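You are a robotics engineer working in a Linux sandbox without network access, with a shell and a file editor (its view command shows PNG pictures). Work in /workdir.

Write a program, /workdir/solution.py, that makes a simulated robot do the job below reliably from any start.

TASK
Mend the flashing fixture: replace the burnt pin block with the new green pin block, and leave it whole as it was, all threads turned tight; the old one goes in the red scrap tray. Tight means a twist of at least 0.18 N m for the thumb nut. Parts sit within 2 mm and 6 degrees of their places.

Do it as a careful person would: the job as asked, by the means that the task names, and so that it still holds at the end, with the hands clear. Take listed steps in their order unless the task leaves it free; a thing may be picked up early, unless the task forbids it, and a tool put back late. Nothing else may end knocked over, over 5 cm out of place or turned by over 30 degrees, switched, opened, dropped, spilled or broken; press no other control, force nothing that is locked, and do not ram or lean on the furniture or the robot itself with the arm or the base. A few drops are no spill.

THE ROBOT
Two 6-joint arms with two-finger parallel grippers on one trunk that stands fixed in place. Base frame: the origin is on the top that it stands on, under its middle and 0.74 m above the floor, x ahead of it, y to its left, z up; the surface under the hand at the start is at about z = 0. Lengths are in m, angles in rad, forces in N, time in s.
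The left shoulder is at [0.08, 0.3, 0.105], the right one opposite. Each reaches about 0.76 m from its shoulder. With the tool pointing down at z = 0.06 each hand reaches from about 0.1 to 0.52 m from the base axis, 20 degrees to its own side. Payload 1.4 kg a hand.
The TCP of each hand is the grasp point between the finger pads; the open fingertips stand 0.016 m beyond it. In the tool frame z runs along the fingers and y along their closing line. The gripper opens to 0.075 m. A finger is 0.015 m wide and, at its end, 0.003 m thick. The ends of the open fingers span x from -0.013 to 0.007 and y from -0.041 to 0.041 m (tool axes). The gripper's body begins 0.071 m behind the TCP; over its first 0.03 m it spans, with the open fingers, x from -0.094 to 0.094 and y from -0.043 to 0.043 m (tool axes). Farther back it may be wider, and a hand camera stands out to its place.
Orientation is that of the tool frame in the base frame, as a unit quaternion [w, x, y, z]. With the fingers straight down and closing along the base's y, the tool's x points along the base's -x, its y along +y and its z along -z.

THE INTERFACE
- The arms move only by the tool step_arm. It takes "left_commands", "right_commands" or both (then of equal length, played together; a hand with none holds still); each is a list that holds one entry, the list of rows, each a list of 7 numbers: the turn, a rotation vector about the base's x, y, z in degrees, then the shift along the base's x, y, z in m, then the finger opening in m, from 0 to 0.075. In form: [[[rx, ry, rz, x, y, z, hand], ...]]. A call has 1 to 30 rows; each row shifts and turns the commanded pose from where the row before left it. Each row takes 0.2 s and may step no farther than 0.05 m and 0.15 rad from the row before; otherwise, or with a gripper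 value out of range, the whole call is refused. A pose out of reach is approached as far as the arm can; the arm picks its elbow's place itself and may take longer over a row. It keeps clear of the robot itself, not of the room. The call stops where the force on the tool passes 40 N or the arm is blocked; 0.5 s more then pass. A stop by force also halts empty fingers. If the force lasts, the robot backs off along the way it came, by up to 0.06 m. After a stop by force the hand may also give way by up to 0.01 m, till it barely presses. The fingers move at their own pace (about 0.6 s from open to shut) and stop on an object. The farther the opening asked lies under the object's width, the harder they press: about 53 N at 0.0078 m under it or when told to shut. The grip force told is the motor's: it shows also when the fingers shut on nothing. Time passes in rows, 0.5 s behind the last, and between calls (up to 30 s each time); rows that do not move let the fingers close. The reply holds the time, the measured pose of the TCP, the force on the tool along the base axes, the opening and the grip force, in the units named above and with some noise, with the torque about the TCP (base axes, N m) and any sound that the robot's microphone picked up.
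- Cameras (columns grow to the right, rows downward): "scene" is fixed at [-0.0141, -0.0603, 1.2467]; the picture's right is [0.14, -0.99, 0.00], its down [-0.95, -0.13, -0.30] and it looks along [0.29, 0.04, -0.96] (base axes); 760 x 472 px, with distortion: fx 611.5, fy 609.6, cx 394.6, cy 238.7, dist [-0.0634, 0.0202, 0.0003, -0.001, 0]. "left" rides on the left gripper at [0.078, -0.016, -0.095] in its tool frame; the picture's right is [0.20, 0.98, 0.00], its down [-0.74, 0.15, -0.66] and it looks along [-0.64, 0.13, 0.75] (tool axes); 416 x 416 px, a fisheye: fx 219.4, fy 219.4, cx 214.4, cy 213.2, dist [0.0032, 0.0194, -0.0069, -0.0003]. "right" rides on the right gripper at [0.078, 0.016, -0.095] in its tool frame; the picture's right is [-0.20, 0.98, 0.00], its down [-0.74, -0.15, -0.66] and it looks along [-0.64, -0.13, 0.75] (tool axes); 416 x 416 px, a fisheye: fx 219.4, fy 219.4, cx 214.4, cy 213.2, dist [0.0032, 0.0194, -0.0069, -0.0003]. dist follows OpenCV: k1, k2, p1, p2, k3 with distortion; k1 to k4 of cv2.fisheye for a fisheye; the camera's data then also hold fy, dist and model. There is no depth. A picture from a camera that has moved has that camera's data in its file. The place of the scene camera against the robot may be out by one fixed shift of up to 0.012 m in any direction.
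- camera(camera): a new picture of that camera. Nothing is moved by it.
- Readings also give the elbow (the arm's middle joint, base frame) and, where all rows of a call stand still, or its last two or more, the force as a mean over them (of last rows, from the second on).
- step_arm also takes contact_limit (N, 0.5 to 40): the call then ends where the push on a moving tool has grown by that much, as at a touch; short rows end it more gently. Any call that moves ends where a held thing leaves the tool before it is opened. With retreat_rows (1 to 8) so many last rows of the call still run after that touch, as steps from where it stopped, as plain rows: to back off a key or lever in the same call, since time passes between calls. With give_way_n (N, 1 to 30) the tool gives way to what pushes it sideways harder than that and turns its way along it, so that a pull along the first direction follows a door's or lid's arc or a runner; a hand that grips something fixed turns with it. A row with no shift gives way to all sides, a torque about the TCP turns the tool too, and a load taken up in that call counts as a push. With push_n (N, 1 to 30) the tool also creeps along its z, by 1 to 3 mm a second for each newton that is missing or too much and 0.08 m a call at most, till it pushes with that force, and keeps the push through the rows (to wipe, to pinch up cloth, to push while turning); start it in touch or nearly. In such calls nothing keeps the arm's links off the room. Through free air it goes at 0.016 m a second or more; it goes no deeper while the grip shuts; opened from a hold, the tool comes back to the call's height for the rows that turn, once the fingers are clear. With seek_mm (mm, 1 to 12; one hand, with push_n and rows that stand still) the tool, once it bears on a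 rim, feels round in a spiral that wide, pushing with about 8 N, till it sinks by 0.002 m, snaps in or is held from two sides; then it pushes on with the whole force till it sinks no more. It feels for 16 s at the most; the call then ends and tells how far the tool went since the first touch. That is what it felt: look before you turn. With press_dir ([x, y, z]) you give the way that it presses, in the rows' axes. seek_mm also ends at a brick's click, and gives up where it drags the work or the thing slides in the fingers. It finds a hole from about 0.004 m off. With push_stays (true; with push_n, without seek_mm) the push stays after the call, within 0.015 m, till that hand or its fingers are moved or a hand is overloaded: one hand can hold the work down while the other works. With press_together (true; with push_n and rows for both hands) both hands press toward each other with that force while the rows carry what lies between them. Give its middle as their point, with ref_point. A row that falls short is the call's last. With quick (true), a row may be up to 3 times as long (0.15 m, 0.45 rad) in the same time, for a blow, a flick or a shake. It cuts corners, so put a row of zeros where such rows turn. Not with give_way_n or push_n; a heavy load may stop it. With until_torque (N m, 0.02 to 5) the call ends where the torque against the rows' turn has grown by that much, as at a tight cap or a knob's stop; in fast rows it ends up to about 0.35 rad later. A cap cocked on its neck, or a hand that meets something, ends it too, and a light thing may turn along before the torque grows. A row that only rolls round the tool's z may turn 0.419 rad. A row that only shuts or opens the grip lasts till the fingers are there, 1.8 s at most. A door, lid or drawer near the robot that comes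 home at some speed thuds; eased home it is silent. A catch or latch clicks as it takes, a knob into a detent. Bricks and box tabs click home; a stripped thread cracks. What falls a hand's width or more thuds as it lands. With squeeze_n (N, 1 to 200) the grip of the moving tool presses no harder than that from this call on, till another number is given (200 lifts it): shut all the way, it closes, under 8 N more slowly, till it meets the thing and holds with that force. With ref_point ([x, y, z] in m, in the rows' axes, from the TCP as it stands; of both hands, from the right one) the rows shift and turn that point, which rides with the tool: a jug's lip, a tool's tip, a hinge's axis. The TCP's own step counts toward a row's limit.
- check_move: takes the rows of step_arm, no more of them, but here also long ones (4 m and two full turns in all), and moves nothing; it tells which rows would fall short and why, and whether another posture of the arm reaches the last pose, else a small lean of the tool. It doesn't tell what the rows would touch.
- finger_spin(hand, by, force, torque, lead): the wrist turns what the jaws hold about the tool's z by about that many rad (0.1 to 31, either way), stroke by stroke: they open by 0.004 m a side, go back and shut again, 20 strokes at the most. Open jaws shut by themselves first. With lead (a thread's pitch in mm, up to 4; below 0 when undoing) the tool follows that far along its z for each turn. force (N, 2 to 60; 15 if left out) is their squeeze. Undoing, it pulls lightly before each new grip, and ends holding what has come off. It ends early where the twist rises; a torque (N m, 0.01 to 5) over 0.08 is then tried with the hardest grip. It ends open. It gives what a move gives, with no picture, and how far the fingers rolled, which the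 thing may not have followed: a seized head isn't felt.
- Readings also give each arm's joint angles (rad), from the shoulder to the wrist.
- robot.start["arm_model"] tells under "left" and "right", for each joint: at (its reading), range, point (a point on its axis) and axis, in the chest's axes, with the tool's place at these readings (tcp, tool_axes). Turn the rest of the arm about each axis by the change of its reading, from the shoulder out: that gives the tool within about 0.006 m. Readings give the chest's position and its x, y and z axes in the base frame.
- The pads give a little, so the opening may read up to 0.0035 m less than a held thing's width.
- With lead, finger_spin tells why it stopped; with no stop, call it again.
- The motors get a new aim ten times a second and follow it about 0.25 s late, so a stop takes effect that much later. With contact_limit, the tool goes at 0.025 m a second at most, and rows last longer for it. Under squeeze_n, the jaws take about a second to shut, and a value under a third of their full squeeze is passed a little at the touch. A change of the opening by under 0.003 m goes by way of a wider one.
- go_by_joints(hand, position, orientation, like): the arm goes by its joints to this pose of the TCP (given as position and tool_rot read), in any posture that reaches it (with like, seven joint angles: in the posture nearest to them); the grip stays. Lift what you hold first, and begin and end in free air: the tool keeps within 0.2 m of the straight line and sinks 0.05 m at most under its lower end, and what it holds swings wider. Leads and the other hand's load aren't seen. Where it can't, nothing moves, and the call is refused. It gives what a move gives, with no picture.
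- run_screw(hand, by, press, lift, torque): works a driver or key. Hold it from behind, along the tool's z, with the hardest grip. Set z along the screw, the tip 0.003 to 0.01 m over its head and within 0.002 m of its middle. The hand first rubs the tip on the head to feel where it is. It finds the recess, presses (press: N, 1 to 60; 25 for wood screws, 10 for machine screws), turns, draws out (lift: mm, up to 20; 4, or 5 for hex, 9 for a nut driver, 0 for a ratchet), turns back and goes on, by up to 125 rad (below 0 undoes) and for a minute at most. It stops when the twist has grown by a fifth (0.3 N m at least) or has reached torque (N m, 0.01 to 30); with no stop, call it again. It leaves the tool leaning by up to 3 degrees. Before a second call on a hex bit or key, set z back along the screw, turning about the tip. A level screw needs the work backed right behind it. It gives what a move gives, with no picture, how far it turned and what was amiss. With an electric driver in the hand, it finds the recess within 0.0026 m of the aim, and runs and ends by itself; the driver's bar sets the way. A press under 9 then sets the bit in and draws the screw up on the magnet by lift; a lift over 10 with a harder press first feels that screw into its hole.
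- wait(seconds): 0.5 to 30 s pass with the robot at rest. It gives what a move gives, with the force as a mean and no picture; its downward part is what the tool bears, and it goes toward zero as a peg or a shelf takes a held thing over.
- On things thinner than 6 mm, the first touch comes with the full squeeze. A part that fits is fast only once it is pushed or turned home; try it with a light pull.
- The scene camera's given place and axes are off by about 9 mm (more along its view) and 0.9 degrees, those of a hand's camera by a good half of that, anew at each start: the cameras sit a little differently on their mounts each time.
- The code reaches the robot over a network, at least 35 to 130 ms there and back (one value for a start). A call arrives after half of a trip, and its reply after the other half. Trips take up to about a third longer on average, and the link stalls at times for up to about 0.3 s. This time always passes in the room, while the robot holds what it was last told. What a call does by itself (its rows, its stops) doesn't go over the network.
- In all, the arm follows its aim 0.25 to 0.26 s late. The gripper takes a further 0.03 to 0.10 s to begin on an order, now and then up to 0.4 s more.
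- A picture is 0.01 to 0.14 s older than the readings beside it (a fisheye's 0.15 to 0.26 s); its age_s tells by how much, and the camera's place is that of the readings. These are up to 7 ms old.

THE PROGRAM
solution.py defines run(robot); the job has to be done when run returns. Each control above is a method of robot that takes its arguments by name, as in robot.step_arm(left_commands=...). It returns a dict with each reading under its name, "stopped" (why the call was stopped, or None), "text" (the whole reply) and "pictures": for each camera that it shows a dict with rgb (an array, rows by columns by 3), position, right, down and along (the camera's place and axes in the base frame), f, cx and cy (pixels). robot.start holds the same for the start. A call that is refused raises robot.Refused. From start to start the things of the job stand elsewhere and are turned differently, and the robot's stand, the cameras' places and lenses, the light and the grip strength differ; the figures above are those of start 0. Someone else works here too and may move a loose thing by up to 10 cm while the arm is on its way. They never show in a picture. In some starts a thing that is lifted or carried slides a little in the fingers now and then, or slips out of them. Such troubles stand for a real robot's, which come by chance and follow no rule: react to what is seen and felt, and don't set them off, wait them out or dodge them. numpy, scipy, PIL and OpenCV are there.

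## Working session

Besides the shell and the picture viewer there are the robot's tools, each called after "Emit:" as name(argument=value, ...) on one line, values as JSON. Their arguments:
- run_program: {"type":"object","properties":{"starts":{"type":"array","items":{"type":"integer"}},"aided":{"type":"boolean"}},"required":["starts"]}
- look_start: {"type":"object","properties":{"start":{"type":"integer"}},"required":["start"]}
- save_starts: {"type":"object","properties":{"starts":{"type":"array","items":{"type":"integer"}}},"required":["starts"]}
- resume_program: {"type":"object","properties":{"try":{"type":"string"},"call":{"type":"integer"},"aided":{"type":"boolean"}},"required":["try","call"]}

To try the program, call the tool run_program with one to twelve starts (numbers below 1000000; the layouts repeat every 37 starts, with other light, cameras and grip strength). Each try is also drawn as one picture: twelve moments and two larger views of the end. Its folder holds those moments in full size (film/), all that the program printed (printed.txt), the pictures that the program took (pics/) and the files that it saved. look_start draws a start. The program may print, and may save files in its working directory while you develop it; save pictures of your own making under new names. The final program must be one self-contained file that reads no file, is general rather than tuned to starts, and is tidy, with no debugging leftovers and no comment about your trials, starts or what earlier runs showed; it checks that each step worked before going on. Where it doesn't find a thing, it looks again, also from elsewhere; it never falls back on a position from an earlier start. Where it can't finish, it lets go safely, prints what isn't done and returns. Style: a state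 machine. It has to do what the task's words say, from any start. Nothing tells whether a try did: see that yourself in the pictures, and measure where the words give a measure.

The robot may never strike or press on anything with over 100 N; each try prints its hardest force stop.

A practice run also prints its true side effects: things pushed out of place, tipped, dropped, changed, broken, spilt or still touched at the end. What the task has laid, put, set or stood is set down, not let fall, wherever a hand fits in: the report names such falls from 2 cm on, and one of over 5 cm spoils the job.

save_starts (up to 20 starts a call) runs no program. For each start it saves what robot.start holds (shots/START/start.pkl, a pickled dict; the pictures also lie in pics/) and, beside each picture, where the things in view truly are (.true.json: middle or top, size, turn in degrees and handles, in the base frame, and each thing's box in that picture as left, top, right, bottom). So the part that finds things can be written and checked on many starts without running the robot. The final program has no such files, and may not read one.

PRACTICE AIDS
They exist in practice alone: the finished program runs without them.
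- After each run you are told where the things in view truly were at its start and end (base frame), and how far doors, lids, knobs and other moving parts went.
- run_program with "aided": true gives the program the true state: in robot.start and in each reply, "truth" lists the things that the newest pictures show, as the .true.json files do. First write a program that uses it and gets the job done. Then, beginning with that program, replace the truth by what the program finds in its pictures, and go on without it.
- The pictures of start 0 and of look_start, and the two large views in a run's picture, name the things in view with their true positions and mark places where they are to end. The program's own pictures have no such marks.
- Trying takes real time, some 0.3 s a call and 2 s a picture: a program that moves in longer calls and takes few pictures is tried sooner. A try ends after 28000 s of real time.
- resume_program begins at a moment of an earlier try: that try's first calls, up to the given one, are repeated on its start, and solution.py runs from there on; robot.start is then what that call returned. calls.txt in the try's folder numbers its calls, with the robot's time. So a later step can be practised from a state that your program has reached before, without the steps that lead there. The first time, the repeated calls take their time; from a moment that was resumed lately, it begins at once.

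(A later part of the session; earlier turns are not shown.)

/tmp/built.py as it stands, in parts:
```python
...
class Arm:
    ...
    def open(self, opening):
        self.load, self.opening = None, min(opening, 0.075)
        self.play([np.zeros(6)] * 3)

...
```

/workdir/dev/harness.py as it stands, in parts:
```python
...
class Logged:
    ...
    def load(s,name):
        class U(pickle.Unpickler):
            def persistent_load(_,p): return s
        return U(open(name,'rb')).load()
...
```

```bash
cd /workdir && cat dev/src/g_job.py
```

```text
# ---------------------------------------------------------------- the job

class Job:
    """The state machine. Each state does one step, checks it and returns the next state."""

    # Places to look from: x and y from the fixture, the height and the turn. y and turn are the left arm's.
    VIEWS = [(-0.06, 0.11, 0.125, -30), (0.02, 0.05, 0.125, 0), (0.0, 0.03, 0.12, -80)]
    MORE_VIEWS = [(0.04, 0.18, 0.14, 0), (-0.1, 0.2, 0.14, -30), (-0.1, 0.02, 0.14, -90), (0.03, 0.26, 0.14, 60)]
    PATIENCE = 8  # troubles with one part before giving up
    SWING = 100 * DEG  # of the wrist, to either side
    TIGHT = 0.3  # N m

    def __init__(self, robot):
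        self.link, self.bench = Link(robot), Bench()
        self.arms = [Arm(self.link, "left"), Arm(self.link, "right")]
        self.planner = Planner(self.bench, self.arms)
        self.arm = self.arms[0]  # the one at work; the other waits at home
        self.part = self.grip = None
        self.troubles = Counter()

    def run(self):
        state = self.survey
        while state:
            state = self.advance(state)

    def advance(self, state):
        try:
            return state()
        except Trouble as trouble:
            print(f"{state.__name__}, {self.part.name if self.part else 'bench'}: {trouble}")
            self.troubles[self.part] += 1
            return self.recover if self.troubles[self.part] < self.PATIENCE else self.give_up

    # What the states share

    def use(self, arm):
        if arm is not self.arm:
            self.travel(self.arm.home)
            self.arm = arm

    def travel(self, goal):
        self.arm.move(*self.planner.route(self.arm, goal))

    def rise(self, height):
        """Go straight up, gently."""
        tool = self.arm.tool()
        self.arm.move(*self.arm.path(tool, raised(tool, height))[1:], pace=0.008)

    def view(self, arm, x, y, z, turn):
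        self.use(arm)
        self.travel(self.bench.base.frame @ tool_at((x, y * arm.side, z), turn * arm.side * DEG))

    def look(self):
        """A picture from the working hand; it also tells where the hand and its load truly are."""
        arm, marks = self.arm, self.bench.landmarks()
        picture = arm.look()
        if arm.load and not arm.find_hold(picture):
            print(f"the {arm.load.name} does not show clearly in the fingers")
        picture.carried = arm.carried()
        picture.oriented = arm.take_bearings(picture, [(mark.shape, mark.frame) for mark in marks],
                                             self.bench.things(*marks) + picture.carried).good
        picture.carried = arm.carried()
        return picture

    def sight(self, part):
        """Look at a part that the hand is near; tells whether both are placed."""
        picture = self.look()
        if part.seated:
            return picture.oriented
        if not self.bench.locate(picture, part):
            return False
        if not self.bench.on_fixture(part.frame):
            self.arm.take_bearings(picture, [(part.shape, part.frame)], self.bench.things(part))
        return True

    def line_up(self, goal):
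        """Bring the tool onto the frame that goal() gives, by looking and correcting."""
        for _ in range(5):
            self.arm.settle(goal())
            oriented = self.look().oriented
            error = gap(goal(), self.arm.tool())
            if oriented and norm(error[:2]) < 0.0006 and abs(error[2]) < 0.0015 and abs(error[5]) < 0.6 * DEG:
                return
        if not oriented:
            raise Trouble("the fixture does not show")

    def nut_height(self, nut):
        """Look how high the nut sits on its stud."""
        picture = self.look()
        quality, frame = self.bench.fit(picture, nut, nut.frame, spread(0.3, 0.3, 3, 0.5, 0.5, 0.1))
        if quality < 0.5 or not picture.oriented:
            raise Trouble("it does not show on its stud")
        return frame[2, 3]

    def on_nut(self, nut, turn):
        """The tool frame for gripping the nut with the wrist turned by so much."""
        place = nut.frame[:3, 3] + nut.grips[0][:3, 3]
        return tool_at(place, self.arm.chain.bearing(place) + turn)

    def wind_up(self, nut, turn):
        """Bring the open fingers round the nut with the wrist turned by so much; the nut's height."""
        arm, tool = self.arm, self.on_nut(nut, turn)
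        arm.opening = nut.opening
        if norm(gap(tool, arm.tool())[:3]) > 0.01:
            self.travel(raised(tool, 0.025))
            self.nut_height(nut)
            arm.move(*arm.path(arm.tool(), tool)[1:], pace=0.008)
        else:
            arm.roll(tool_at(tool[:3, 3], arm.chain.heading(arm.tool())), tool)
        height = self.nut_height(nut)
        arm.settle(arm.path(arm.tool(), tool)[-1], 0.0015)
        return height

    def stroke(self, nut, sense, squeeze):
        """Turn the nut by one swing of the wrist, down the thread if sense is 1 and up if it is -1."""
        arm, start = self.arm, self.on_nut(nut, sense * self.SWING)
        self.wind_up(nut, sense * self.SWING)
        nut.frame = raised(nut.frame, -sense * self.SWING / np.pi * nut.PITCH)
        arm.opening = 0.0
        arm.roll(start, self.on_nut(nut, -sense * self.SWING), squeeze_n=squeeze)
        if abs(arm.read("opening") - nut.width) > 0.004:
            raise Trouble("the fingers have lost it")

    def set_down(self, frame):
        """Lower the load onto this frame, which lies just below, and let go."""
        arm, part = self.arm, self.arm.load
        tool = frame @ inv(arm.hold)
        if not arm.lower(raised(tool, -0.01), tool[2, 3] + 0.004):
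            raise Trouble("it met nothing to rest on")
        if arm.tool()[2, 3] > tool[2, 3] + 0.006:
            raise Trouble("it met something on the way down")
        part.frame = levelled(arm.tool() @ arm.hold, frame[2, 3])
        arm.open(part.opening)
        self.rise(0.04)

    # States

    def survey(self):
        """Find the fixture, the tray, the green block and room for the parts."""
        bench = self.bench
        scene = Picture(self.link.shot("scene"))
        if bench.base.frame is None and not bench.find_fixture(scene):
            raise Trouble("the fixture was not found")
        for thing in (bench.tray, bench.new):
            thing.frame = bench.discover(scene, thing)
        for arm in self.arms:
            mounted = False
            for view in self.VIEWS:
                self.view(arm, *view)
                mounted = mounted or arm.find_mount()
                picture = self.look()
                if picture.oriented:
                    for thing in (bench.tray, bench.new):
                        if thing.frame is None or norm(thing.frame[:2, 3] - picture.camera[:2, 3]) < 0.15:
                            bench.locate(picture, thing)
                    bench.note_mat(picture)
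            if not mounted:
                raise Trouble(f"the {arm.hand} fingers do not show clearly")
        return self.allot

    def allot(self):
        """Keep the handiest room on the mat for the parts that are hardest to place."""
        for self.part in (self.bench.tray, self.bench.new):
            if self.part.frame is None:
                self.find()
        for part in (self.bench.plate, self.bench.bridge, self.bench.board):
            hold = self.planner.choose_hold(part, False)
            part.spot = self.planner.choose_spot(hold.arm, hold.grip, part)
        return self.choose

    def choose(self):
        """Take the fixture apart from the top till the burnt block is scrapped, then build it up."""
        bench = self.bench
        if bench.scrapped:
            due = [part for part in (bench.new, *bench.stack) if not part.seated or part in bench.nuts and not part.tight]
        else:
            due = [part for part in bench.stack[::-1] if part.seated] + [bench.old]
        if not due:
            return self.inspect
        part = self.part = due[0]
        if part in bench.nuts and part.seated and (bench.scrapped or part.threaded):
            self.use(self.planner.spinner(part))
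            return self.screw if bench.scrapped else self.unscrew
        _, arm, self.grip = self.planner.choose_hold(part, bench.scrapped or part is bench.old)
        self.use(arm)
        return self.pick

    def unscrew(self):
        """Turn the nut till it has climbed to the end of its thread."""
        nut, arm = self.part, self.arm
        nut.tight = False
        while nut.frame[2, 3] < nut.seat[2, 3] + 0.0003:
            self.stroke(nut, -1, nut.squeeze)
        nut.frame, nut.threaded = self.bench.seat_of(nut), False
        self.wind_up(nut, 0.6 * self.SWING)
        self.grip = inv(nut.frame) @ self.on_nut(nut, 0.6 * self.SWING)
        return self.grasp

    def pick(self):
        """Bring the open fingers down round the part."""
        arm, part = self.arm, self.part
        planned, arm.opening = part.frame, part.opening
        self.travel(raised(planned @ self.grip, 0.045))
        if not self.sight(part):
            return self.find
        if part is self.bench.new and not self.bench.label_read:
            return self.find
        change = gap(part.frame, planned)
        if norm(change[:3]) > 0.015 or abs(change[5]) > 10 * DEG:
            return self.choose
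        feel = part.ledge is not None and (part is self.bench.board or not part.seated)
        for height in (part.top - self.grip[2, 3] + FINGER_REACH + 0.006, 0.002 if feel else 0.0):
            arm.move(*arm.path(arm.tool(), raised(part.frame @ self.grip, height))[1:], pace=0.008)
            if not self.sight(part):
                raise Trouble("it does not show under the hand")
            arm.settle(raised(part.frame @ self.grip, height))
        if feel:
            tool = part.frame @ self.grip
            arm.lower(raised(tool, -0.005), tool[2, 3] + 0.002)
            arm.move(raised(arm.tool(), 0.001))
        return self.grasp

    def grasp(self):
        """Shut the fingers and lift the part clear; a nut that stays needs more turns."""
        arm, part, bench = self.arm, self.part, self.bench
        step = gap(inv(arm.tool()) @ part.frame, inv(self.grip)) * [1, 0, 1, 0, 1, 0]
        arm.take(part, moved(inv(self.grip), step))
        start, tool = part.frame, arm.tool()
        height = part.entry + 0.004 - start[2, 3] if bench.on_fixture(start) else 0.012
        if not arm.draw(raised(tool, height)):
            arm.move(tool, pace=0.008)
            arm.open(part.opening)
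            if part in bench.nuts and part.seated:
                part.threaded, part.frame = True, raised(start, -0.001)
            raise Trouble("it does not come away")
        part.frame, part.seated = None, False
        self.look()
        return self.deliver

    def deliver(self):
        """Decide where the load goes."""
        arm, part = self.arm, self.part
        if not self.bench.scrapped and part is not self.bench.old:
            return self.park
        if self.planner.choose_goal(arm, inv(arm.hold), part) is None:
            return self.park
        return self.discard if part is self.bench.old else self.seat

    def park(self):
        """Put the load down on bare mat."""
        arm, part, bench = self.arm, self.part, self.bench
        part.spot = self.planner.choose_spot(arm, inv(arm.hold), part)
        self.travel(raised(part.spot, 0.035) @ inv(arm.hold))
        bench.note_mat(self.look())
        if not bench.is_free(part, part.spot):
            raise Trouble("the spot is taken")
        arm.move(*arm.path(arm.tool(), raised(part.spot, 0.008) @ inv(arm.hold))[1:], pace=0.008)
        self.set_down(part.spot)
        part.spot = None
        return self.check

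    def discard(self):
        """Put the burnt block down in the tray."""
        arm, bench = self.arm, self.bench
        for height in (0.06, 0.035):
            goal = self.planner.choose_goal(arm, inv(arm.hold), bench.old)
            if goal is None:
                return self.park
            self.travel(raised(goal, height) @ inv(arm.hold))
            if not bench.locate(self.look(), bench.tray):
                self.part = bench.tray
                self.find()
                self.part = bench.old
                return self.deliver
        goal = flat_pose(*bench.tray.frame[:2, 3], bench.TRAY_FLOOR, yaw_of(goal))
        if norm(gap(goal, arm.tool() @ arm.hold)[:2]) > 0.012:
            raise Trouble("the tray has moved")
        arm.move(*arm.path(arm.tool(), raised(goal, 0.008) @ inv(arm.hold))[1:], pace=0.008)
        self.set_down(goal)
        return self.check

    def seat(self):
        """Put the load in its place in the fixture, and see that it is all the way down."""
        arm, part, bench = self.arm, self.part, self.bench
        goal = self.planner.choose_goal(arm, inv(arm.hold), part)
        if goal is None:
            return self.park
        over = raised(goal, part.entry + 0.004 - goal[2, 3])
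        self.travel(raised(over, 0.012) @ inv(arm.hold))
        self.look()
        self.line_up(lambda: over @ inv(arm.hold))
        for width in (0, 3, 5):
            if width:
                arm.seek(width)
            tool = goal @ inv(arm.hold)
            arm.lower(raised(arm.tool() if width else tool, tool[2, 3] - 0.008 - (arm.tool() if width else tool)[2, 3]), tool[2, 3] + 0.002)
            self.look()
            left = (arm.tool() @ arm.hold)[2, 3] - goal[2, 3]
            if left < 0.002:
                break
        else:
            raise Trouble(f"it stays {left:.4f} m above its place")
        arm.open(part.opening)
        part.frame = self.bench.seat_of(part)
        self.rise(0.03)
        return self.check

    def check(self):
        """See how the part that has left the fingers lies."""
        self.part.seated = False
        return self.choose if self.sight(self.part) else self.find

    def screw(self):
        """Run the nut down with a light grip, which slips before it could do harm."""
        nut = self.part
        nut.threaded = True
        for _ in range(3):
            while nut.frame[2, 3] > nut.HOME + 0.0003:
                self.stroke(nut, 1, 12)
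            height = self.wind_up(nut, 0.75 * self.SWING)
            if height < nut.HOME + 0.0012:
                return self.tighten
            nut.frame = levelled(nut.frame, height)
        raise Trouble("it does not run down")

    def tighten(self):
        """Turn the nut till it takes the torque, and takes it again without turning."""
        nut, stopped = self.part, False
        nut.frame = levelled(nut.frame, nut.HOME)
        for _ in range(6):
            reply = self.arm.spin(4.5, torque=self.TIGHT)
            before, stopped = stopped, "torque" in (reply["stopped"] or "")
            height = self.wind_up(nut, 0.75 * self.SWING)
            if before and stopped and reply["fingers rolled"] < 0.8 and height < nut.HOME + 0.0012:
                nut.tight = True
                self.rise(0.02)
                return self.choose
        raise Trouble("it does not come tight")

    def find(self):
        """Look for a thing that is not where it was, from near there and then from all round."""
        thing, bench = self.part, self.bench
        views = [(arm, *view) for view in self.VIEWS + self.MORE_VIEWS for arm in self.arms]
        for view in sorted(views, key=lambda view: view[0] is not self.arm):
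            self.view(*view)
            if bench.locate(self.look(), thing) and (thing is not bench.new or bench.label_read):
                return self.choose
        raise Trouble("it was not found")

    def inspect(self):
        return self.finish

    def recover(self):
        """Get clear of the work, and go on from how things stand."""
        arm, part = self.arm, self.part
        if part is None:
            return self.survey
        if not arm.load:
            arm.open(max(arm.opening, 0.04))
        self.rise(0.025)
        if arm.load:
            return self.deliver
        return self.choose if part.seated else self.check

    def give_up(self):
        print("Not done")

    def finish(self):
        self.travel(self.arm.home)
        print("Done")


def run(robot):
    Job(robot).run()
```

```bash
cd /workdir && cat dev/devrun.py dev/harness.py dev/ed.py dev/lib.py dev/lg.py dev/pv.py dev/t2.py; cat dev/ex3.py; ls runs; cat dev/cfg.json; cat solution.py
```

```text
"""Development runner: traces the states, logs all calls, dumps the state at each transition."""
import sys,os,pickle,time,json,traceback
sys.path.insert(0,'/workdir/dev')
import numpy as np
import lib
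from lib import *
from harness import Logged
CFG=json.load(open('/workdir/dev/cfg.json')) if os.path.exists('/workdir/dev/cfg.json') else {}
def tstr(r,name):
    if 'nut' in name: name='thumb nut'
    t=r.truth(name) or []
    return ' '.join(f"{(np.array(x['centre'])*1000).round(1).tolist()} y{x['yaw']} t{x['tilt']}" for x in t)
def hooks(r,N):
    V=CFG.get('verbose')
    r.looks=[]
    tb=Arm.take_bearings
    def take(self,p,parts,others=(),least=.55):
        cam=p.camera; f=tb(self,p,parts,others,least)
        r.looks.append(dict(n=N(),hand=self.hand,before=cam,camera=p.camera,mount=self.mount,opening=float(self.read('opening')),parts=parts,others=others,quality=f.quality,count=f.count,step=f.step,pixels=getattr(f,'pixels',None),met=getattr(f,'met',None),hold=self.hold if self.load else None,load=self.load and self.load.name,tool=self.tool(),doubt=self.tool_doubt()))
        return f
    Arm.take_bearings=take
    lo=Arm.lower
    def lower(self,tool,expected):
        x=lo(self,tool,expected); print(f'    [{N()}] lower {x} z-expected {(self.tool()[2,3]-expected)*1000:.1f} xy {gap(self.tool(),tool)[:2]*1000}'); return x
    Arm.lower=lower
    nh=Job.nut_height
    def nut_height(self,nut):
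        h=nh(self,nut); r.nh.append(f'{h*1000:.1f}/{nut.frame[2,3]*1000:.1f}'); return h
    Job.nut_height=nut_height; r.nh=[]
    ns=Bench.note_seat
    def note_seat(self,part):
        off=gap(part.frame,self.seat_of(part)); ns(self,part)
        if norm(off[:3])<.02: print(f'    [{N()}] seat off {off[:3]*1000} {off[3:]/DEG} {part.seated}')
    Bench.note_seat=note_seat
def go(robot):
    r=Logged(robot); n0=0; hooks(r,lambda:n0+len(r.log)-1)
    os.makedirs('st',exist_ok=True)
    try:
        if CFG.get('resume'):
            job,name,n0=r.load(CFG['resume']); name=CFG.get('state') or name; state=getattr(job,name)
            if CFG.get('exec'): exec(CFG['exec'])
        else:
            job=Job(r); state=job.survey
        while state:
            n=n0+len(r.log)-1; t=time.time(); name=state.__name__
            r.dump((job,name,n),f'st/{n:04d}_{name}.pkl')
            state=job.advance(state)
            p=job.part
            if name not in('choose','deliver'):
                print(f"[{n}] {name} {job.arm.hand[0]} {p.name if p else ''} {job.link.reply.get('time_s',0):.0f}s/{time.time()-t:.0f}s",tstr(r,p.name) if p else '',flush=True)
            if r.nh: print('    nut',*r.nh); r.nh.clear()
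            if CFG.get('exp') and name=='allot': __import__(CFG['exp']).go(job,r); break
            if CFG.get('stop') and eval(CFG['stop']): break
    finally:
        r.save(); pickle.dump(r.looks,open('looks.pkl','wb'))
"""Development wrapper: logs every call, and can replay a log."""
import pickle,os
class Logged:
    def __init__(s,robot):
        s.robot=robot; s.start=robot.start; s.Refused=robot.Refused; s.log=[('start',{},robot.start)]
    def __getattr__(s,name):
        if name.startswith('__'): raise AttributeError(name)
        def f(**k):
            r=getattr(s.robot,name)(**k); s.log.append((name,k,r)); return r
        return f
    def save(s): pickle.dump(s.log,open('log.pkl','wb'))
    def truth(s,name):
        for e in s.log[::-1]:
            t=e[-1].get('truth')
            if t:
                t=[x for x in (t['things'] if isinstance(t,dict) else t) if x['name']==name and 'centre' in x]
                if t: return t
    def dump(s,obj,name):
        class P(pickle.Pickler):
            def persistent_id(_,o): return 'robot' if o is s else None
        with open(name,'wb') as f: P(f).dump(obj)
    def load(s,name):
        class U(pickle.Unpickler):
            def persistent_load(_,p): return s
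        return U(open(name,'rb')).load()
class Replay:
    """Plays a log back, whatever is asked."""
    class Refused(Exception): pass
    def __init__(s,path): s.log=pickle.load(open(path,'rb')); s.start=s.log[0][2]; s.i=0
    def __getattr__(s,name):
        if name.startswith('__'): raise AttributeError(name)
        def f(**k):
            s.i+=1; assert s.log[s.i][0]==name,(s.i,name,s.log[s.i][0]); return s.log[s.i][2]
        return f
def sub(f,a,b):
    f='/workdir/dev/src/'+[x for x in __import__('os').listdir('/workdir/dev/src') if x.startswith(f)][0]
    s=open(f).read(); assert s.count(a)==1,(f,s.count(a),a); open(f,'w').write(s.replace(a,b))
def cut(f,a,z,b):
    """replace from a up to (not including) z"""
    f='/workdir/dev/src/'+[x for x in __import__('os').listdir('/workdir/dev/src') if x.startswith(f)][0]
    s=open(f).read(); assert s.count(a)==1,(f,s.count(a),a); i=s.index(a); j=s.index(z,i+1) if z else len(s); open(f,'w').write(s[:i]+b+s[j:])
import glob,pickle,sys,time,json
from PIL import Image
SRC=''.join(open(f).read() for f in sorted(glob.glob('/workdir/dev/src/*.py')))
open('/tmp/built.py','w').write(SRC)
exec(compile(SRC,'/tmp/built.py','exec'))
np.set_printoptions(precision=2,suppress=True,linewidth=200)
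def draw(pic,fits,S=2):
    im=cv2.resize(pic.rgb,None,fx=S,fy=S,interpolation=cv2.INTER_CUBIC)
    for f in fits:
        if hasattr(f,'pixels'):
            for p,g in zip(f.pixels,f.met): cv2.circle(im,tuple(np.round((p+.5)*S-.5).astype(int).tolist()),1,(0,255,0) if g else (255,0,255),-1)
    return im
def truths(i):
    d={}
    for c in('scene','left','right'):
        for x in json.load(open(f'/workdir/shots/{i}/pics/000_{c}.true.json'))['things']:
            if 'centre' in x: d[x['name']]=x
    return d
def topview(pic,frame,half,z,res=.0001):
    """base +x up, base +y left"""
    t=np.arange(half,-half,-res); g=np.stack(np.meshgrid(t,t,[z],indexing='ij'),-1)[:,:,0]
    px=pic.where(apply(frame,g)).astype(np.float32)
    im=cv2.remap(pic.rgb,px[...,0],px[...,1],cv2.INTER_CUBIC)
    return im
def grid(im,half,step=.005):
    im=im.copy(); n=len(im)
    for v in np.arange(-20,21)*step:
        k=int(round((half-v)/(2*half)*n))
        if 0<=k<n: im[k,::6]=im[::6,k]=(255,0,0) if abs(v)<1e-9 else (0,255,255)
    return im
def sheet(ims,cols,out='/workdir/v/a.png'):
    h=max(i.shape[0] for i in ims); w=max(i.shape[1] for i in ims); W=np.zeros((h*((len(ims)+cols-1)//cols),w*cols,3),np.uint8)
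    for k,i in enumerate(ims): W[h*(k//cols):h*(k//cols)+i.shape[0],w*(k%cols):w*(k%cols)+i.shape[1]]=i
    Image.fromarray(W).save(out)
import pickle,sys,glob,numpy as np
np.set_printoptions(precision=1,suppress=True,linewidth=220)
run=sorted(glob.glob(f'/workdir/runs/{sys.argv[1]}*'))[0]; log=pickle.load(open(run+'/log.pkl','rb')); a,b=int(sys.argv[2]),int(sys.argv[3]); off=int(sys.argv[4]) if len(sys.argv)>4 else 0
for i in range(a-off,min(b+1-off,len(log))):
    n,k,r=log[i]
    if n=='camera': print(i+off,'camera',k['camera']); continue
    h=k.get('hand') or ('left' if 'left_commands' in k else 'right'); rows=np.array(k.get(h+'_commands',[[[0]*7]])[0])
    o={x:v for x,v in k.items() if 'commands' not in x and x!='hand'}
    print(i+off,n[:4],h[0],len(rows),rows[:,3:6].sum(0)*1000,rows[:,:3].sum(0),round(rows[-1,6],3),o or '','->',f"{r['time_s']:.1f}",np.array(r[h+'_position'])*1000,'F',np.array(r[h+'_wrist_force']),'op',r[h+'_opening'],r['stopped'] or '',r.get('fingers rolled',''),r.get('sound',''))
"""pv.py run off cols scale l,t,r,b calls..."""
import pickle,sys,glob,numpy as np,cv2
from PIL import Image
run=sorted(glob.glob(f'/workdir/runs/{sys.argv[1]}*'))[0]; log=pickle.load(open(run+'/log.pkl','rb')); off=int(sys.argv[2]); cols=int(sys.argv[3]); S=float(sys.argv[4]); l,t,r,b=map(int,sys.argv[5].split(','))
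ims=[]; want=[]
for a in sys.argv[6:]:
    if '-' in a: x,y=map(int,a.split('-')); want+=[i for i in range(x,min(y+1,len(log)+off)) if log[i-off][0]=='camera']
    else: want.append(int(a))
for i in want:
    n,k,rep=log[i-off]; im=np.asarray(rep['pictures'][k['camera']]['rgb'])[t:b,l:r]; im=cv2.resize(im,None,fx=S,fy=S,interpolation=cv2.INTER_CUBIC); cv2.putText(im,str(i),(3,14),0,.5,(255,255,0),1); ims.append(im)
h=max(i.shape[0] for i in ims); w=max(i.shape[1] for i in ims); W=np.zeros((h*((len(ims)+cols-1)//cols),w*cols,3),np.uint8)
for k,i in enumerate(ims): W[h*(k//cols):h*(k//cols)+i.shape[0],w*(k%cols):w*(k%cols)+i.shape[1]]=i
Image.fromarray(W).save('/workdir/v/a.png')
from lib import *
class R:
    class Refused(Exception): pass
ims=[]
for i in map(int,sys.argv[1:]):
    r=R(); r.start=pickle.load(open(f'../shots/{i}/start.pkl','rb')); job=Job(r); b=job.bench; t0=time.time()
    sc=Picture(r.start['pictures']['scene']); ok=b.find_fixture(sc); b.note_mat(sc); t=truths(i); off=b.base.frame[:3,3]-np.r_[t['nest plate']['centre'][:2],0]
    o=[]
    for th,n in((b.tray,'red scrap tray'),(b.new,'green pin block')):
        th.frame=b.discover(sc,th)
        o.append(None if th.frame is None else (((th.frame[:3,3]-off-t[n]['centre'])[:2]*1000).round() if n in t else '?'))
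        if th.frame is None and n in t: th.frame=flat_pose(*(t[n]['centre']+off)[:2],0,t[n]['yaw']*DEG)
    for a in job.arms: a.state[6:9]=off
    t1=time.time()
    try:
        job.allot()
        o+=[(h.arm.hand[0],round(h.effort,1)) for p in(b.plate,b.board,b.bridge,*b.nuts) for h in [job.planner.choose_hold(p,False)]]
        o+=[(h.arm.hand[0],round(h.effort,1)) for p in(b.old,b.new) for h in [job.planner.choose_hold(p,True)]]
    except Exception as e: o.append(repr(e))
    print(i,ok,*o,round(t1-t0,1),round(time.time()-t1,1))
    im=np.stack([b.bare*120]*3,-1).astype(np.uint8)
    for sh,fr in b.things()+[(p.shape,p.spot) for p in b.stack if p.spot is not None]:
        c=(apply(fr,shape_points(sh))-BENCH_CELLS[0,0])[:,1::-1]/CELL; cv2.polylines(im,[cv2.convexHull(np.round(c).astype(np.int32))],True,(255,200,0))
    ims.append(im[::-1,::-1])
sheet(ims,3)
from lib import *
def go(job,r):
    b=job.bench; nut=b.nuts[0]; job.part=nut; job.use(job.planner.spinner(nut)); arm=job.arm
    def ty():
        arm.link.shot(arm.hand); return [x['yaw'] for x in r.truth('thumb nut') if x['centre'][1]>b.base.frame[1,3]+.015]
    job.nut_height=lambda n: job.look()
    job.wind_up(nut,-30*DEG); arm.opening=0
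    arm.roll(job.on_nut(nut,-30*DEG),job.on_nut(nut,30*DEG),squeeze_n=40); print('loosened',ty())
    job.wind_up(nut,90*DEG); arm.opening=0; arm.play([np.zeros(6)]*3,squeeze_n=40)
    for a in range(90,-60,-8):
        arm.move(job.on_nut(nut,a*DEG),pace=.012); 
        lag=gap(arm.aim,arm.reading()); tq=arm.read('ft_torque')[2]
        print(a,'tq',tq,'F',arm.read('wrist_force'),'lag',round(lag[5]/DEG,1),lag[:3]*1000,ty())
        if abs(tq)>.75: break
    arm.open(nut.opening); print(ty()); job.rise(.02); r.wait(seconds=20); print(ty())
003_start0
004_start1
004_start2
005_start18
006_start1
007_start1
008_start1
009_start1
010_start1
011_start1
012_start1
013_start1
014_start10
014_start13
014_start2
014_start21
014_start4
014_start7
015_start1
015_start10
015_start12
015_start4
016_start1
016_start12
016_start4
{"exp":"ex3"}
import sys; sys.path.insert(0,'/workdir/dev')
import devrun
def run(robot):
    devrun.go(robot)
```

```bash
cd /workdir && ls runs/015* | head -40; for d in runs/015*; do echo $d; done; nproc; free -m; df -h /workdir | tail -1
```

```text
runs/015_start1:
calls.txt
film
film.png
log.pkl
looks.pkl
pics
printed.txt
solution.py
st

runs/015_start10:
calls.txt
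film
film.png
log.pkl
looks.pkl
pics
printed.txt
solution.py
st

runs/015_start12:
calls.txt
film
film.png
log.pkl
looks.pkl
pics
printed.txt
solution.py
st

runs/015_start4:
calls.txt
film
film.png
log.pkl
looks.pkl
pics
runs/015_start1
runs/015_start10
runs/015_start12
runs/015_start4
2
               total        used        free      shared  buff/cache   available
Mem:            3984         315        3467          13         424        3669
Swap:              0           0           0
/dev/vda        252G  2.8G   79G   4% /
```

```bash
cd /workdir && cat runs/015_start4/printed.txt | cut -c1-200 | head -120
```

```text
[0] survey r  29s/58s 
[16] allot r green pin block 29s/1s [380.0, 86.0, 9.0] y32.0 t0
[16] unscrew r right thumb nut 143s/240s [350.0, -4.0, 66.0] y-90.0 t0 [350.0, -116.0, 72.0] y141.0 t0
    nut 58.9/59.0 59.2/59.0 59.8/59.6 60.0/60.1 60.7/60.7 61.2/61.2 61.7/61.8 62.3/62.3 63.0/62.9 63.6/63.4 64.0/64.0 64.4/64.6 65.3/65.1 64.7/65.0
[81] grasp r right thumb nut 147s/9s [350.0, -4.0, 66.0] y-90.0 t0 [350.0, -117.0, 80.0] y138.0 t0
    [89] lower True z-expected -4.7 xy [-1.35 -3.22]
[84] park r right thumb nut 162s/33s [350.0, -4.0, 66.0] y-90.0 t0 [274.0, -177.0, 7.0] y138.0 t0
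[91] check r right thumb nut 162s/2s [350.0, -4.0, 66.0] y-90.0 t0 [274.0, -177.0, 7.0] y138.0 t0
unscrew, left thumb nut: the fingers have lost it
[92] unscrew r left thumb nut 188s/64s [350.0, -4.0, 67.0] y164.0 t0 [274.0, -177.0, 7.0] y138.0 t0
    nut 58.7/59.0 59.2/59.0 60.0/59.6
[106] recover r left thumb nut 192s/8s [350.0, -4.0, 67.0] y163.0 t0 [274.0, -177.0, 7.0] y138.0 t0
[108] unscrew r left thumb nut 290s/200s [350.0, -4.0, 72.0] y-61.0 t0 [274.0, -177.0, 7.0] y138.0 t0
    nut 60.2/60.1 60.0/60.1 60.8/60.7 61.2/61.2 61.7/61.8 62.1/62.3 62.7/62.9 63.2/63.4 63.7/64.0 64.3/64.6 65.0/65.1 65.3/65.0
[163] grasp r left thumb nut 293s/10s [352.0, -1.0, 84.0] y-61.0 t1 [274.0, -177.0, 7.0] y138.0 t0
    [171] lower True z-expected -2.5 xy [ 1.32 -0.06]
[166] park r left thumb nut 307s/30s [236.0, 52.0, 7.0] y-60.0 t0 [274.0, -177.0, 7.0] y138.0 t0
[173] check r left thumb nut 307s/2s [236.0, 52.0, 7.0] y-60.0 t0 [274.0, -177.0, 7.0] y138.0 t0
[174] pick r red bridge 322s/30s [350.0, -60.0, 50.0] y-90.0 t0
[190] grasp r red bridge 328s/13s [352.0, -58.0, 82.0] y-90.0 t0
    [198] lower True z-expected -3.2 xy [0.7  0.28]
[193] park r red bridge 340s/27s [178.0, -59.0, 10.0] y-91.0 t0
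[200] check r red bridge 340s/2s [178.0, -59.0, 10.0] y-91.0 t0
    [215] lower True z-expected -0.9 xy [-0.07 -0.22]
[201] pick r reference board 356s/31s [350.0, -60.0, 41.0] y-90.0 t0
[216] grasp r reference board 360s/11s [351.0, -58.0, 47.0] y-90.0 t0
    [224] lower True z-expected -0.9 xy [0.68 1.14]
[219] park r reference board 372s/26s [291.0, 68.0, 4.0] y-91.0 t0
[226] check r reference board 372s/2s [291.0, 68.0, 4.0] y-91.0 t0
[227] pick r nest plate 388s/28s [350.0, -60.0, 37.0] y-90.0 t0
[243] grasp r nest plate 394s/13s [351.0, -57.0, 77.0] y-90.0 t1
    [254] lower True z-expected 0.3 xy [0.05 0.39]
[246] park r nest plate 410s/32s [249.0, -59.0, 3.0] y-90.0 t0
[256] check r nest plate 410s/2s [249.0, -59.0, 3.0] y-90.0 t0
[257] pick r burnt pin block 432s/33s [350.0, -60.0, 27.0] y-90.0 t0
[273] grasp r burnt pin block 435s/9s [350.0, -60.0, 34.0] y-90.0 t0
    [283] lower True z-expected -3.9 xy [-2.34 -0.14]
[276] discard r burnt pin block 470s/83s [372.0, -278.0, 13.0] y-99.0 t0
[285] check r burnt pin block 470s/1s [372.0, -278.0, 13.0] y-99.0 t0
[287] pick l green pin block 491s/27s [380.0, 86.0, 9.0] y32.0 t0
[303] grasp l green pin block 495s/8s [380.0, 85.0, 16.0] y32.0 t0
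    [328] lower True z-expected -1.3 xy [ 0.41 -0.12]
[306] seat l green pin block 523s/58s [350.0, -60.0, 27.0] y-90.0 t0
    [332] seat off [-0.15 -0.39  0.75] [-0.51  0.51  0.43] True
[331] check l green pin block 523s/1s [350.0, -60.0, 27.0] y-90.0 t0
    [346] lower True z-expected -0.4 xy [ 0.65 -0.9 ]
[333] pick r nest plate 546s/28s [249.0, -59.0, 3.0] y-90.0 t0
[347] grasp r nest plate 550s/9s [249.0, -59.0, 11.0] y-90.0 t0
    [358] lower True z-expected -2.0 xy [-0.04 -0.29]
[350] seat r nest plate 566s/34s [350.0, -60.0, 37.0] y-90.0 t0
    [362] seat off [ 0.69 -1.35  0.38] [0.03 0.   0.05] True
[361] check r nest plate 566s/1s [350.0, -60.0, 37.0] y-90.0 t0
    [381] lower True z-expected -1.3 xy [ 2.21 -0.81]
[362] pick r reference board 587s/34s [293.0, 67.0, 4.0] y-90.0 t0
[382] grasp r reference board 592s/10s [295.0, 69.0, 15.0] y-90.0 t0
    [409] lower True z-expected -3.3 xy [ 0.22 -0.3 ]
[385] seat r reference board 617s/58s [351.0, -61.0, 41.0] y-88.0 t0
    [413] seat off [ 0.69  0.13 -0.03] [-1.05 -0.32 -0.17] True
[412] check r reference board 617s/2s [351.0, -61.0, 41.0] y-88.0 t0
[413] pick r red bridge 627s/18s [178.0, -59.0, 10.0] y-91.0 t0
[422] grasp r red bridge 631s/8s [181.0, -56.0, 19.0] y-91.0 t0
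    [453] lower True z-expected -2.2 xy [-1.69  0.9 ]
[425] seat r red bridge 661s/68s [350.0, -60.0, 50.0] y-90.0 t0
    [457] seat off [-0.84 -0.25 -0.39] [-0.13  0.17 -0.09] True
[456] check r red bridge 661s/2s [350.0, -60.0, 50.0] y-90.0 t0
[457] pick r left thumb nut 680s/30s [236.0, 52.0, 7.0] y-60.0 t0 [274.0, -177.0, 7.0] y138.0 t0
[472] grasp r left thumb nut 684s/8s [234.0, 49.0, 15.0] y-60.0 t0 [274.0, -177.0, 7.0] y138.0 t0
    [501] lower True z-expected -2.8 xy [-0.88 -0.17]
[475] seat r left thumb nut 713s/61s [350.0, -4.0, 72.0] y-90.0 t0 [274.0, -177.0, 7.0] y138.0 t0
    [505] seat off [-0.48  0.38 -0.01] [-0.09 -0.36  0.  ] True
[504] check r left thumb nut 713s/1s [350.0, -4.0, 72.0] y-90.0 t0 [274.0, -177.0, 7.0] y138.0 t0
[505] screw r left thumb nut 835s/220s [350.0, -4.0, 66.0] y-33.0 t0 [274.0, -177.0, 7.0] y138.0 t0
    nut 65.7/65.0 65.4/65.0 65.3/64.4 64.3/63.9 63.8/63.3 63.1/62.8 63.0/62.2 62.0/61.7 61.9/61.1 61.3/60.6 60.3/60.0 60.3/59.4 59.9/58.9
[571] tighten r left thumb nut 914s/167s [350.0, -4.0, 66.0] y-120.0 t0 [274.0, -177.0, 7.0] y138.0 t0
    nut 59.4/59.0 59.2/59.0 60.7/59.0 59.7/59.0
[588] pick r right thumb nut 937s/37s [350.0, -4.0, 66.0] y-120.0 t0 [274.0, -177.0, 7.0] y138.0 t0
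[604] grasp r right thumb nut 941s/9s [350.0, -4.0, 66.0] y-120.0 t0 [273.0, -177.0, 17.0] y138.0 t0
    [617] lower True z-expected -2.7 xy [-0.6  -0.34]
[607] seat r right thumb nut 961s/48s [350.0, -4.0, 66.0] y-120.0 t0 [350.0, -116.0, 72.0] y138.0 t0
    [621] seat off [-0.5   0.03 -0.46] [ 0.16 -0.49 -0.  ] True
[620] check r right thumb nut 961s/2s [350.0, -4.0, 66.0] y-120.0 t0 [350.0, -116.0, 72.0] y138.0 t0
[621] screw r right thumb nut 1067s/217s [350.0, -4.0, 66.0] y-120.0 t0 [350.0, -116.0, 66.0] y131.0 t0
    nut 66.0/65.0 65.9/65.0 65.4/64.4 65.1/63.9 64.5/63.3 64.0/62.8 63.5/62.2 63.2/61.7 62.3/61.1 61.8/60.6 61.4/60.0 60.7/59.4 60.0/58.9
[666] tighten r right thumb nut 1170s/203s [350.0, -4.0, 66.0] y-118.0 t0 [350.0, -116.0, 66.0] y71.0 t0
    nut 60.0/59.0 60.3/59.0 60.0/59.0
[677] inspect r right thumb nut 1170s/0s [350.0, -4.0, 66.0] y-118.0 t0 [350.0, -116.0, 66.0] y71.0 t0
Done
[677] finish r right thumb nut 1175s/6s [350.0, -4.0, 66.0] y-118.0 t0 [350.0, -116.0, 66.0] y71.0 t0
```

View /workdir/runs/015_start4/film.png

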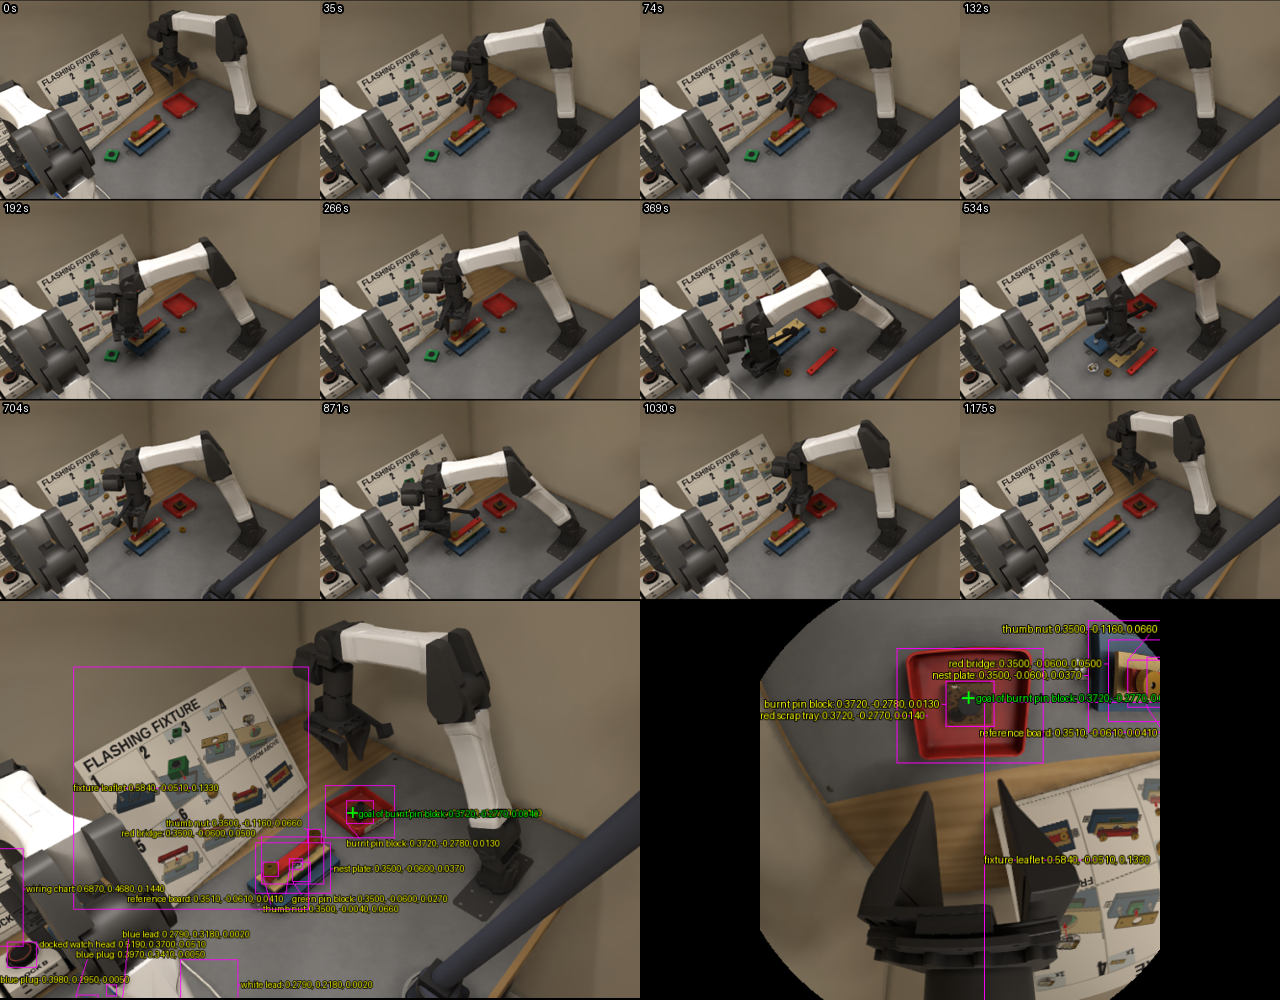

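```bash
cd /workdir && for s in 1 12 4; do grep -v '^\[' runs/016_start$s/printed.txt | cut -c1-130 | head -24; done
```

```text
loosened [-31.0]
90 tq 0.0 F [-1.4  0.5 -0.8] lag -0.1 [ 0.66 -0.54  0.32] [-31.0]
82 tq 0.06 F [-2.  -1.   1.2] lag -1.9 [ 1.13 -0.06  0.08] [-36.0]
74 tq 0.06 F [-1.3 -0.1 -0.2] lag -1.8 [ 1.07  0.02 -0.07] [-44.0]
66 tq 0.07 F [-2.3  0.6  1. ] lag -1.8 [ 1.29  0.21 -0.12] [-51.0]
58 tq 0.07 F [-2.3  0.7 -0.1] lag -1.7 [ 0.79 -0.38 -0.26] [-59.0]
50 tq 0.06 F [-3.2  2.2  0.6] lag -1.9 [ 0.98  0.04 -0.01] [-67.0]
42 tq 0.09 F [-0.7  0.   0.2] lag -1.9 [ 0.96  0.08 -0.34] [-74.0]
34 tq 0.06 F [-1.8  1.6  0.2] lag -1.9 [ 1.04  0.43 -0.07] [-82.0]
26 tq 0.08 F [-1.9  0.4 -0.6] lag -1.7 [ 1.11  0.5  -0.29] [-89.0]
18 tq 0.18 F [-0.9 -0.6  0.2] lag -2.4 [ 0.99  0.49 -0.4 ] [-97.0]
10 tq 0.2 F [-0.9 -0.1  1.2] lag -2.7 [ 1.07  0.9  -0.2 ] [-103.0]
2 tq 0.31 F [-3.7  1.8  0.3] lag -3.2 [ 0.46  0.62 -0.38] [-109.0]
-6 tq 0.39 F [ 0.3 -2.   1.2] lag -3.6 [ 0.57  1.46 -0.65] [-115.0]
-14 tq 0.42 F [ 0.5 -0.3  0.1] lag -4.1 [ 0.68  1.82 -0.71] [-119.0]
-22 tq 0.38 F [ 0.2 -1.6  1.2] lag -3.5 [ 1.52  0.29 -0.85] [-120.0]
-30 tq 0.29 F [ 0.3 -1.4  3.8] lag -3.1 [ 2.18 -0.92 -0.77] [-120.0]
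-38 tq 0.21 F [ 1.5 -2.2  4.9] lag -3.0 [ 1.26  0.27 -0.78] [-120.0]
-46 tq 0.52 F [-0.8 -1.8  4.5] lag -4.5 [ 1.16  1.17 -0.67] [-121.0]
-54 tq 0.41 F [ 0.2 -2.   4.3] lag -3.9 [ 1.19 -0.82 -0.94] [-121.0]
loosened [-32.0]
90 tq -0.04 F [-0.8 -0.3  0.9] lag -0.0 [ 0.13 -0.03  0.96] [-31.0]
82 tq 0.05 F [-5.5  2.  -1.3] lag -1.6 [-0.02  0.1   1.09] [-38.0]
74 tq 0.01 F [-4.9  1.2  0.3] lag -1.3 [0.02 0.08 1.  ] [-46.0]
66 tq 0.07 F [-4.3  1.2  0.2] lag -1.5 [-0.15  0.05  0.82] [-53.0]
58 tq 0.04 F [-4.1  1.1 -0.7] lag -1.6 [-0.01  0.19  0.75] [-61.0]
50 tq 0.07 F [-0.5 -1.5 -0.2] lag -1.9 [0.22 0.42 0.47] [-68.0]
42 tq 0.08 F [ 2.2 -2.5  1.2] lag -2.0 [0.55 0.64 0.31] [-76.0]
34 tq 0.12 F [-0.9 -1.5  0.5] lag -2.2 [0.58 0.74 0.46] [-84.0]
26 tq 0.11 F [-3.3  1.4  0.2] lag -2.3 [0.2  0.72 0.42] [-91.0]
18 tq 0.18 F [-3.3  1.4 -0.3] lag -2.5 [0.31 0.8  0.39] [-99.0]
10 tq 0.25 F [-5.   1.6  0.2] lag -3.0 [0.51 1.06 0.38] [-105.0]
2 tq 0.35 F [-3.3  1.5  0.8] lag -3.4 [0.5  1.81 0.39] [-111.0]
-6 tq 0.45 F [ 1.2 -2.7  1.1] lag -4.3 [0.68 1.85 0.22] [-117.0]
-14 tq 0.5 F [ 1.3 -3.   3.5] lag -5.0 [1.15 1.89 0.16] [-122.0]
-22 tq 0.47 F [ 1.2 -3.3  2.8] lag -4.4 [1.81 0.72 0.23] [-123.0]
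-30 tq 0.31 F [ 1.8 -3.1  1.7] lag -3.3 [ 2.26 -0.54  0.41] [-123.0]
-38 tq 0.25 F [ 0.9 -2.4  4.4] lag -2.8 [0.8  0.39 0.32] [-124.0]
-46 tq 0.51 F [ 1.7 -3.2  3.1] lag -4.6 [1.23 1.72 0.24] [-124.0]
-54 tq 0.36 F [-1.1 -0.4  0.8] lag -3.7 [ 1.05 -0.03  0.09] [-124.0]
loosened [-31.0]
90 tq -0.06 F [ 0.4 -0.9  0. ] lag -0.5 [-0.04  0.65  0.7 ] [-30.0]
82 tq 0.04 F [-1.4 -4.  -1. ] lag -1.2 [ 0.39 -0.17  0.84] [-38.0]
74 tq 0.04 F [-0.9 -3.  -0.3] lag -1.7 [ 0.21 -0.11  0.69] [-45.0]
66 tq 0.05 F [-1.8 -3.2 -0.1] lag -1.4 [-0.07 -0.15  0.78] [-53.0]
58 tq 0.01 F [-1.5 -2.2  0.2] lag -1.3 [-0.77  0.32  0.7 ] [-61.0]
50 tq 0.09 F [-2.3 -3.5 -0.1] lag -1.4 [-0.68  0.09  0.64] [-69.0]
42 tq 0.07 F [ 1.6 -0.8  1.6] lag -1.7 [-0.72  0.06  0.5 ] [-77.0]
34 tq 0.08 F [-2.6 -3.3 -0.5] lag -2.0 [-1.27  0.25  0.18] [-84.0]
26 tq 0.12 F [3.9 3.  2.1] lag -1.9 [-1.74  0.54 -0.02] [-92.0]
18 tq 0.16 F [-0.9 -2.7  0.1] lag -2.5 [-1.72  0.64  0.29] [-99.0]
10 tq 0.2 F [2.4 1.1 3.2] lag -2.8 [-1.63  0.36  0.2 ] [-107.0]
2 tq 0.35 F [-3.1 -4.8 -0.6] lag -3.5 [-2.45  0.99  0.52] [-112.0]
-6 tq 0.45 F [-0.8 -2.9 -0.3] lag -4.4 [-2.49  1.03  0.44] [-118.0]
-14 tq 0.61 F [4.2 2.5 1.5] lag -4.8 [-2.84  1.49  0.15] [-124.0]
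-22 tq 0.55 F [ 1.1 -0.7 -0.5] lag -4.7 [-2.01  1.97  0.16] [-125.0]
-30 tq 0.42 F [3.4 0.4 1.9] lag -4.0 [-2.49  1.06 -0.04] [-126.0]
-38 tq 0.24 F [4.5 1.2 3.5] lag -3.0 [-1.18  1.67  0.45] [-126.0]
-46 tq 0.58 F [4.3 1.8 2.5] lag -4.7 [-2.38  2.3   0.32] [-126.0]
-54 tq 0.6 F [1.5 0.3 1.1] lag -5.0 [-0.99  2.14  0.37] [-127.0]
```

```bash
cd /workdir && ls runs/015_start4/pics | head -8; ls runs/015_start4/pics | wc -l; du -sh runs/015_start4/*; python3 - <<'E'
import pickle,numpy as np,collections
log=pickle.load(open('runs/015_start4/log.pkl','rb'))
print(collections.Counter((n,tuple(r.get('pictures',{}))) for n,k,r in log))
print([k for k in log[20][2].keys()])
from PIL import Image
import glob
fs=sorted(glob.glob('runs/015_start4/pics/*.png'))
cams=[(i,r['pictures'][k['camera']]['rgb']) for i,(n,k,r) in enumerate(log) if n=='camera']
print(len(fs),len(cams),fs[:6],fs[-2:], [i for i,_ in cams[:6]])
print(np.abs(np.asarray(Image.open(fs[-1]).convert('RGB')).astype(int)-cams[-1][1]).max())
E
python3 dev/lg.py 015_start4 505 530 | cut -c1-210
```

```text
000_left.json
000_left.png
000_right.json
000_right.png
000_scene.json
000_scene.png
001_scene.json
001_scene.png
334
16K	runs/015_start4/calls.txt
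2.7M	runs/015_start4/film
1.3M	runs/015_start4/film.png
87M	runs/015_start4/log.pkl
1.8M	runs/015_start4/looks.pkl
36M	runs/015_start4/pics
8.0K	runs/015_start4/printed.txt
4.0K	runs/015_start4/solution.py
55M	runs/015_start4/st
Counter({('step_arm', ()): 508, ('camera', ('right',)): 149, ('camera', ('left',)): 14, ('finger_spin', ()): 6, ('start', ('scene', 'right', 'left')): 1, ('camera', ('scene',)): 1})
['stopped', 'text', 'taken', 'truth', 'pictures']
167 164 ['runs/015_start4/pics/000_left.png', 'runs/015_start4/pics/000_right.png', 'runs/015_start4/pics/000_scene.png', 'runs/015_start4/pics/001_scene.png', 'runs/015_start4/pics/003_left.png', 'runs/015_start4/pics/004_left.png'] ['runs/015_start4/pics/729_right.png', 'runs/015_start4/pics/733_right.png'] [1, 3, 4, 6, 8, 11]
0
505 camera right
506 step r 30 [ 1.7  0.7 -4.6] [  2.7  -9.3 171.2] 0.046  -> 719.8 [352.5  -5.2 106.6] F [ 1.5  0.8 -0.1] op 0.0459   
507 step r 7 [-0.4  0.1 -2.4] [ 1.2 -0.1 34.3] 0.046  -> 721.8 [350.1  -6.1 104.9] F [1.8 1.9 0.3] op 0.0459   
508 camera right
509 step r 5 [ -1.8   0.8 -24.2] [ 0.4 -0.   0.3] 0.046  -> 723.6 [348.9  -6.7  80.1] F [1.8 2.6 0.5] op 0.0459   
510 camera right
511 step r 1 [-0.7  1.1  1. ] [ 1.  -0.8  0.5] 0.046  -> 724.7 [348.   -6.8  81.5] F [3.2 1.9 0.9] op 0.0459   
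512 step r 1 [-0.   1.1  0. ] [ 0.2 -0.2  0.2] 0.046  -> 725.6 [347.6  -4.9  81.5] F [2.7 1.9 0.3] op 0.0459   
513 step r 12 [ 0.9 -0.2  2.4] [  -8.4    4.5 -200. ] 0.0 {'quick': True, 'squeeze_n': 12} -> 730.0 [348.9  -6.2  84.6] F [ 0.8 -0.7  1.9] op 0.0252   
514 step r 12 [-0.9  0.2 -3. ] [  8.4  -4.5 200. ] 0.046 {'quick': True} -> 733.3 [347.9  -6.   81.1] F [1.3 2.4 1.3] op 0.0453   
515 camera right
516 step r 1 [ 0.7  1.4 -0.1] [0.5 0.1 0.9] 0.046  -> 734.4 [349.1  -4.5  80.6] F [ 0.5 -0.3 -0.4] op 0.0453   
517 step r 12 [ 0.2 -1.   2.5] [  -8.6    5.1 -200.5] 0.0 {'quick': True, 'squeeze_n': 12} -> 738.7 [348.7  -6.   83.5] F [2.9 0.3 3. ] op 0.0252   
518 step r 12 [-0.2  1.  -3. ] [  8.6  -5.1 200.5] 0.046 {'quick': True} -> 741.9 [349.1  -4.5  80.2] F [1.7 1.6 0.4] op 0.045   
519 camera right
520 step r 12 [ 0.2 -0.9  2.4] [  -8.6    5.  -200.5] 0.0 {'quick': True, 'squeeze_n': 12} -> 746.7 [348.3  -5.3  83.2] F [1.9 0.1 1.8] op 0.0246   
521 step r 12 [-0.2  0.9 -3. ] [  8.6  -5.  200.5] 0.046 {'quick': True} -> 750.0 [349.2  -4.2  80.1] F [1.4 2.7 0.6] op 0.0456   
522 camera right
523 step r 1 [ 0.3 -0.2 -0.1] [ 0.  -0.   0.3] 0.046  -> 751.0 [349.4  -3.4  80.1] F [1.9 2.2 0.6] op 0.0456   
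524 step r 12 [-0.3 -0.7  2.4] [  -8.6    5.1 -200.6] 0.0 {'quick': True, 'squeeze_n': 12} -> 755.5 [348.7  -6.2  82.9] F [ 3.  -0.4  3.6] op 0.0249   
525 step r 12 [ 0.3  0.7 -3. ] [  8.6  -5.1 200.6] 0.046 {'quick': True} -> 758.9 [348.6  -2.7  79.8] F [2.1 2.7 1.1] op 0.0456   
526 camera right
527 step r 1 [-0.3 -1.5 -0.2] [-0.1  0.1 -0.3] 0.046  -> 760.0 [348.8  -3.7  79.5] F [2.8 2.7 0.5] op 0.0456   
528 step r 1 [-0.4 -0.8 -0. ] [-0.1  0.1 -0.5] 0.046  -> 760.8 [348.7  -4.5  78.9] F [1.8 1.7 0.6] op 0.0456   
529 step r 1 [-0.3 -0.2  0.4] [-0.1 -0.  -0.5] 0.046  -> 761.5 [347.9  -4.4  79.4] F [ 0.9  1.5 -0.3] op 0.0456   
530 step r 1 [ 0.2 -0.3  0. ] [-0.1  0.1 -0.4] 0.046  -> 762.3 [347.8  -4.7  79.4] F [-0.4 -0.1 -0.5] op 0.0456   
```

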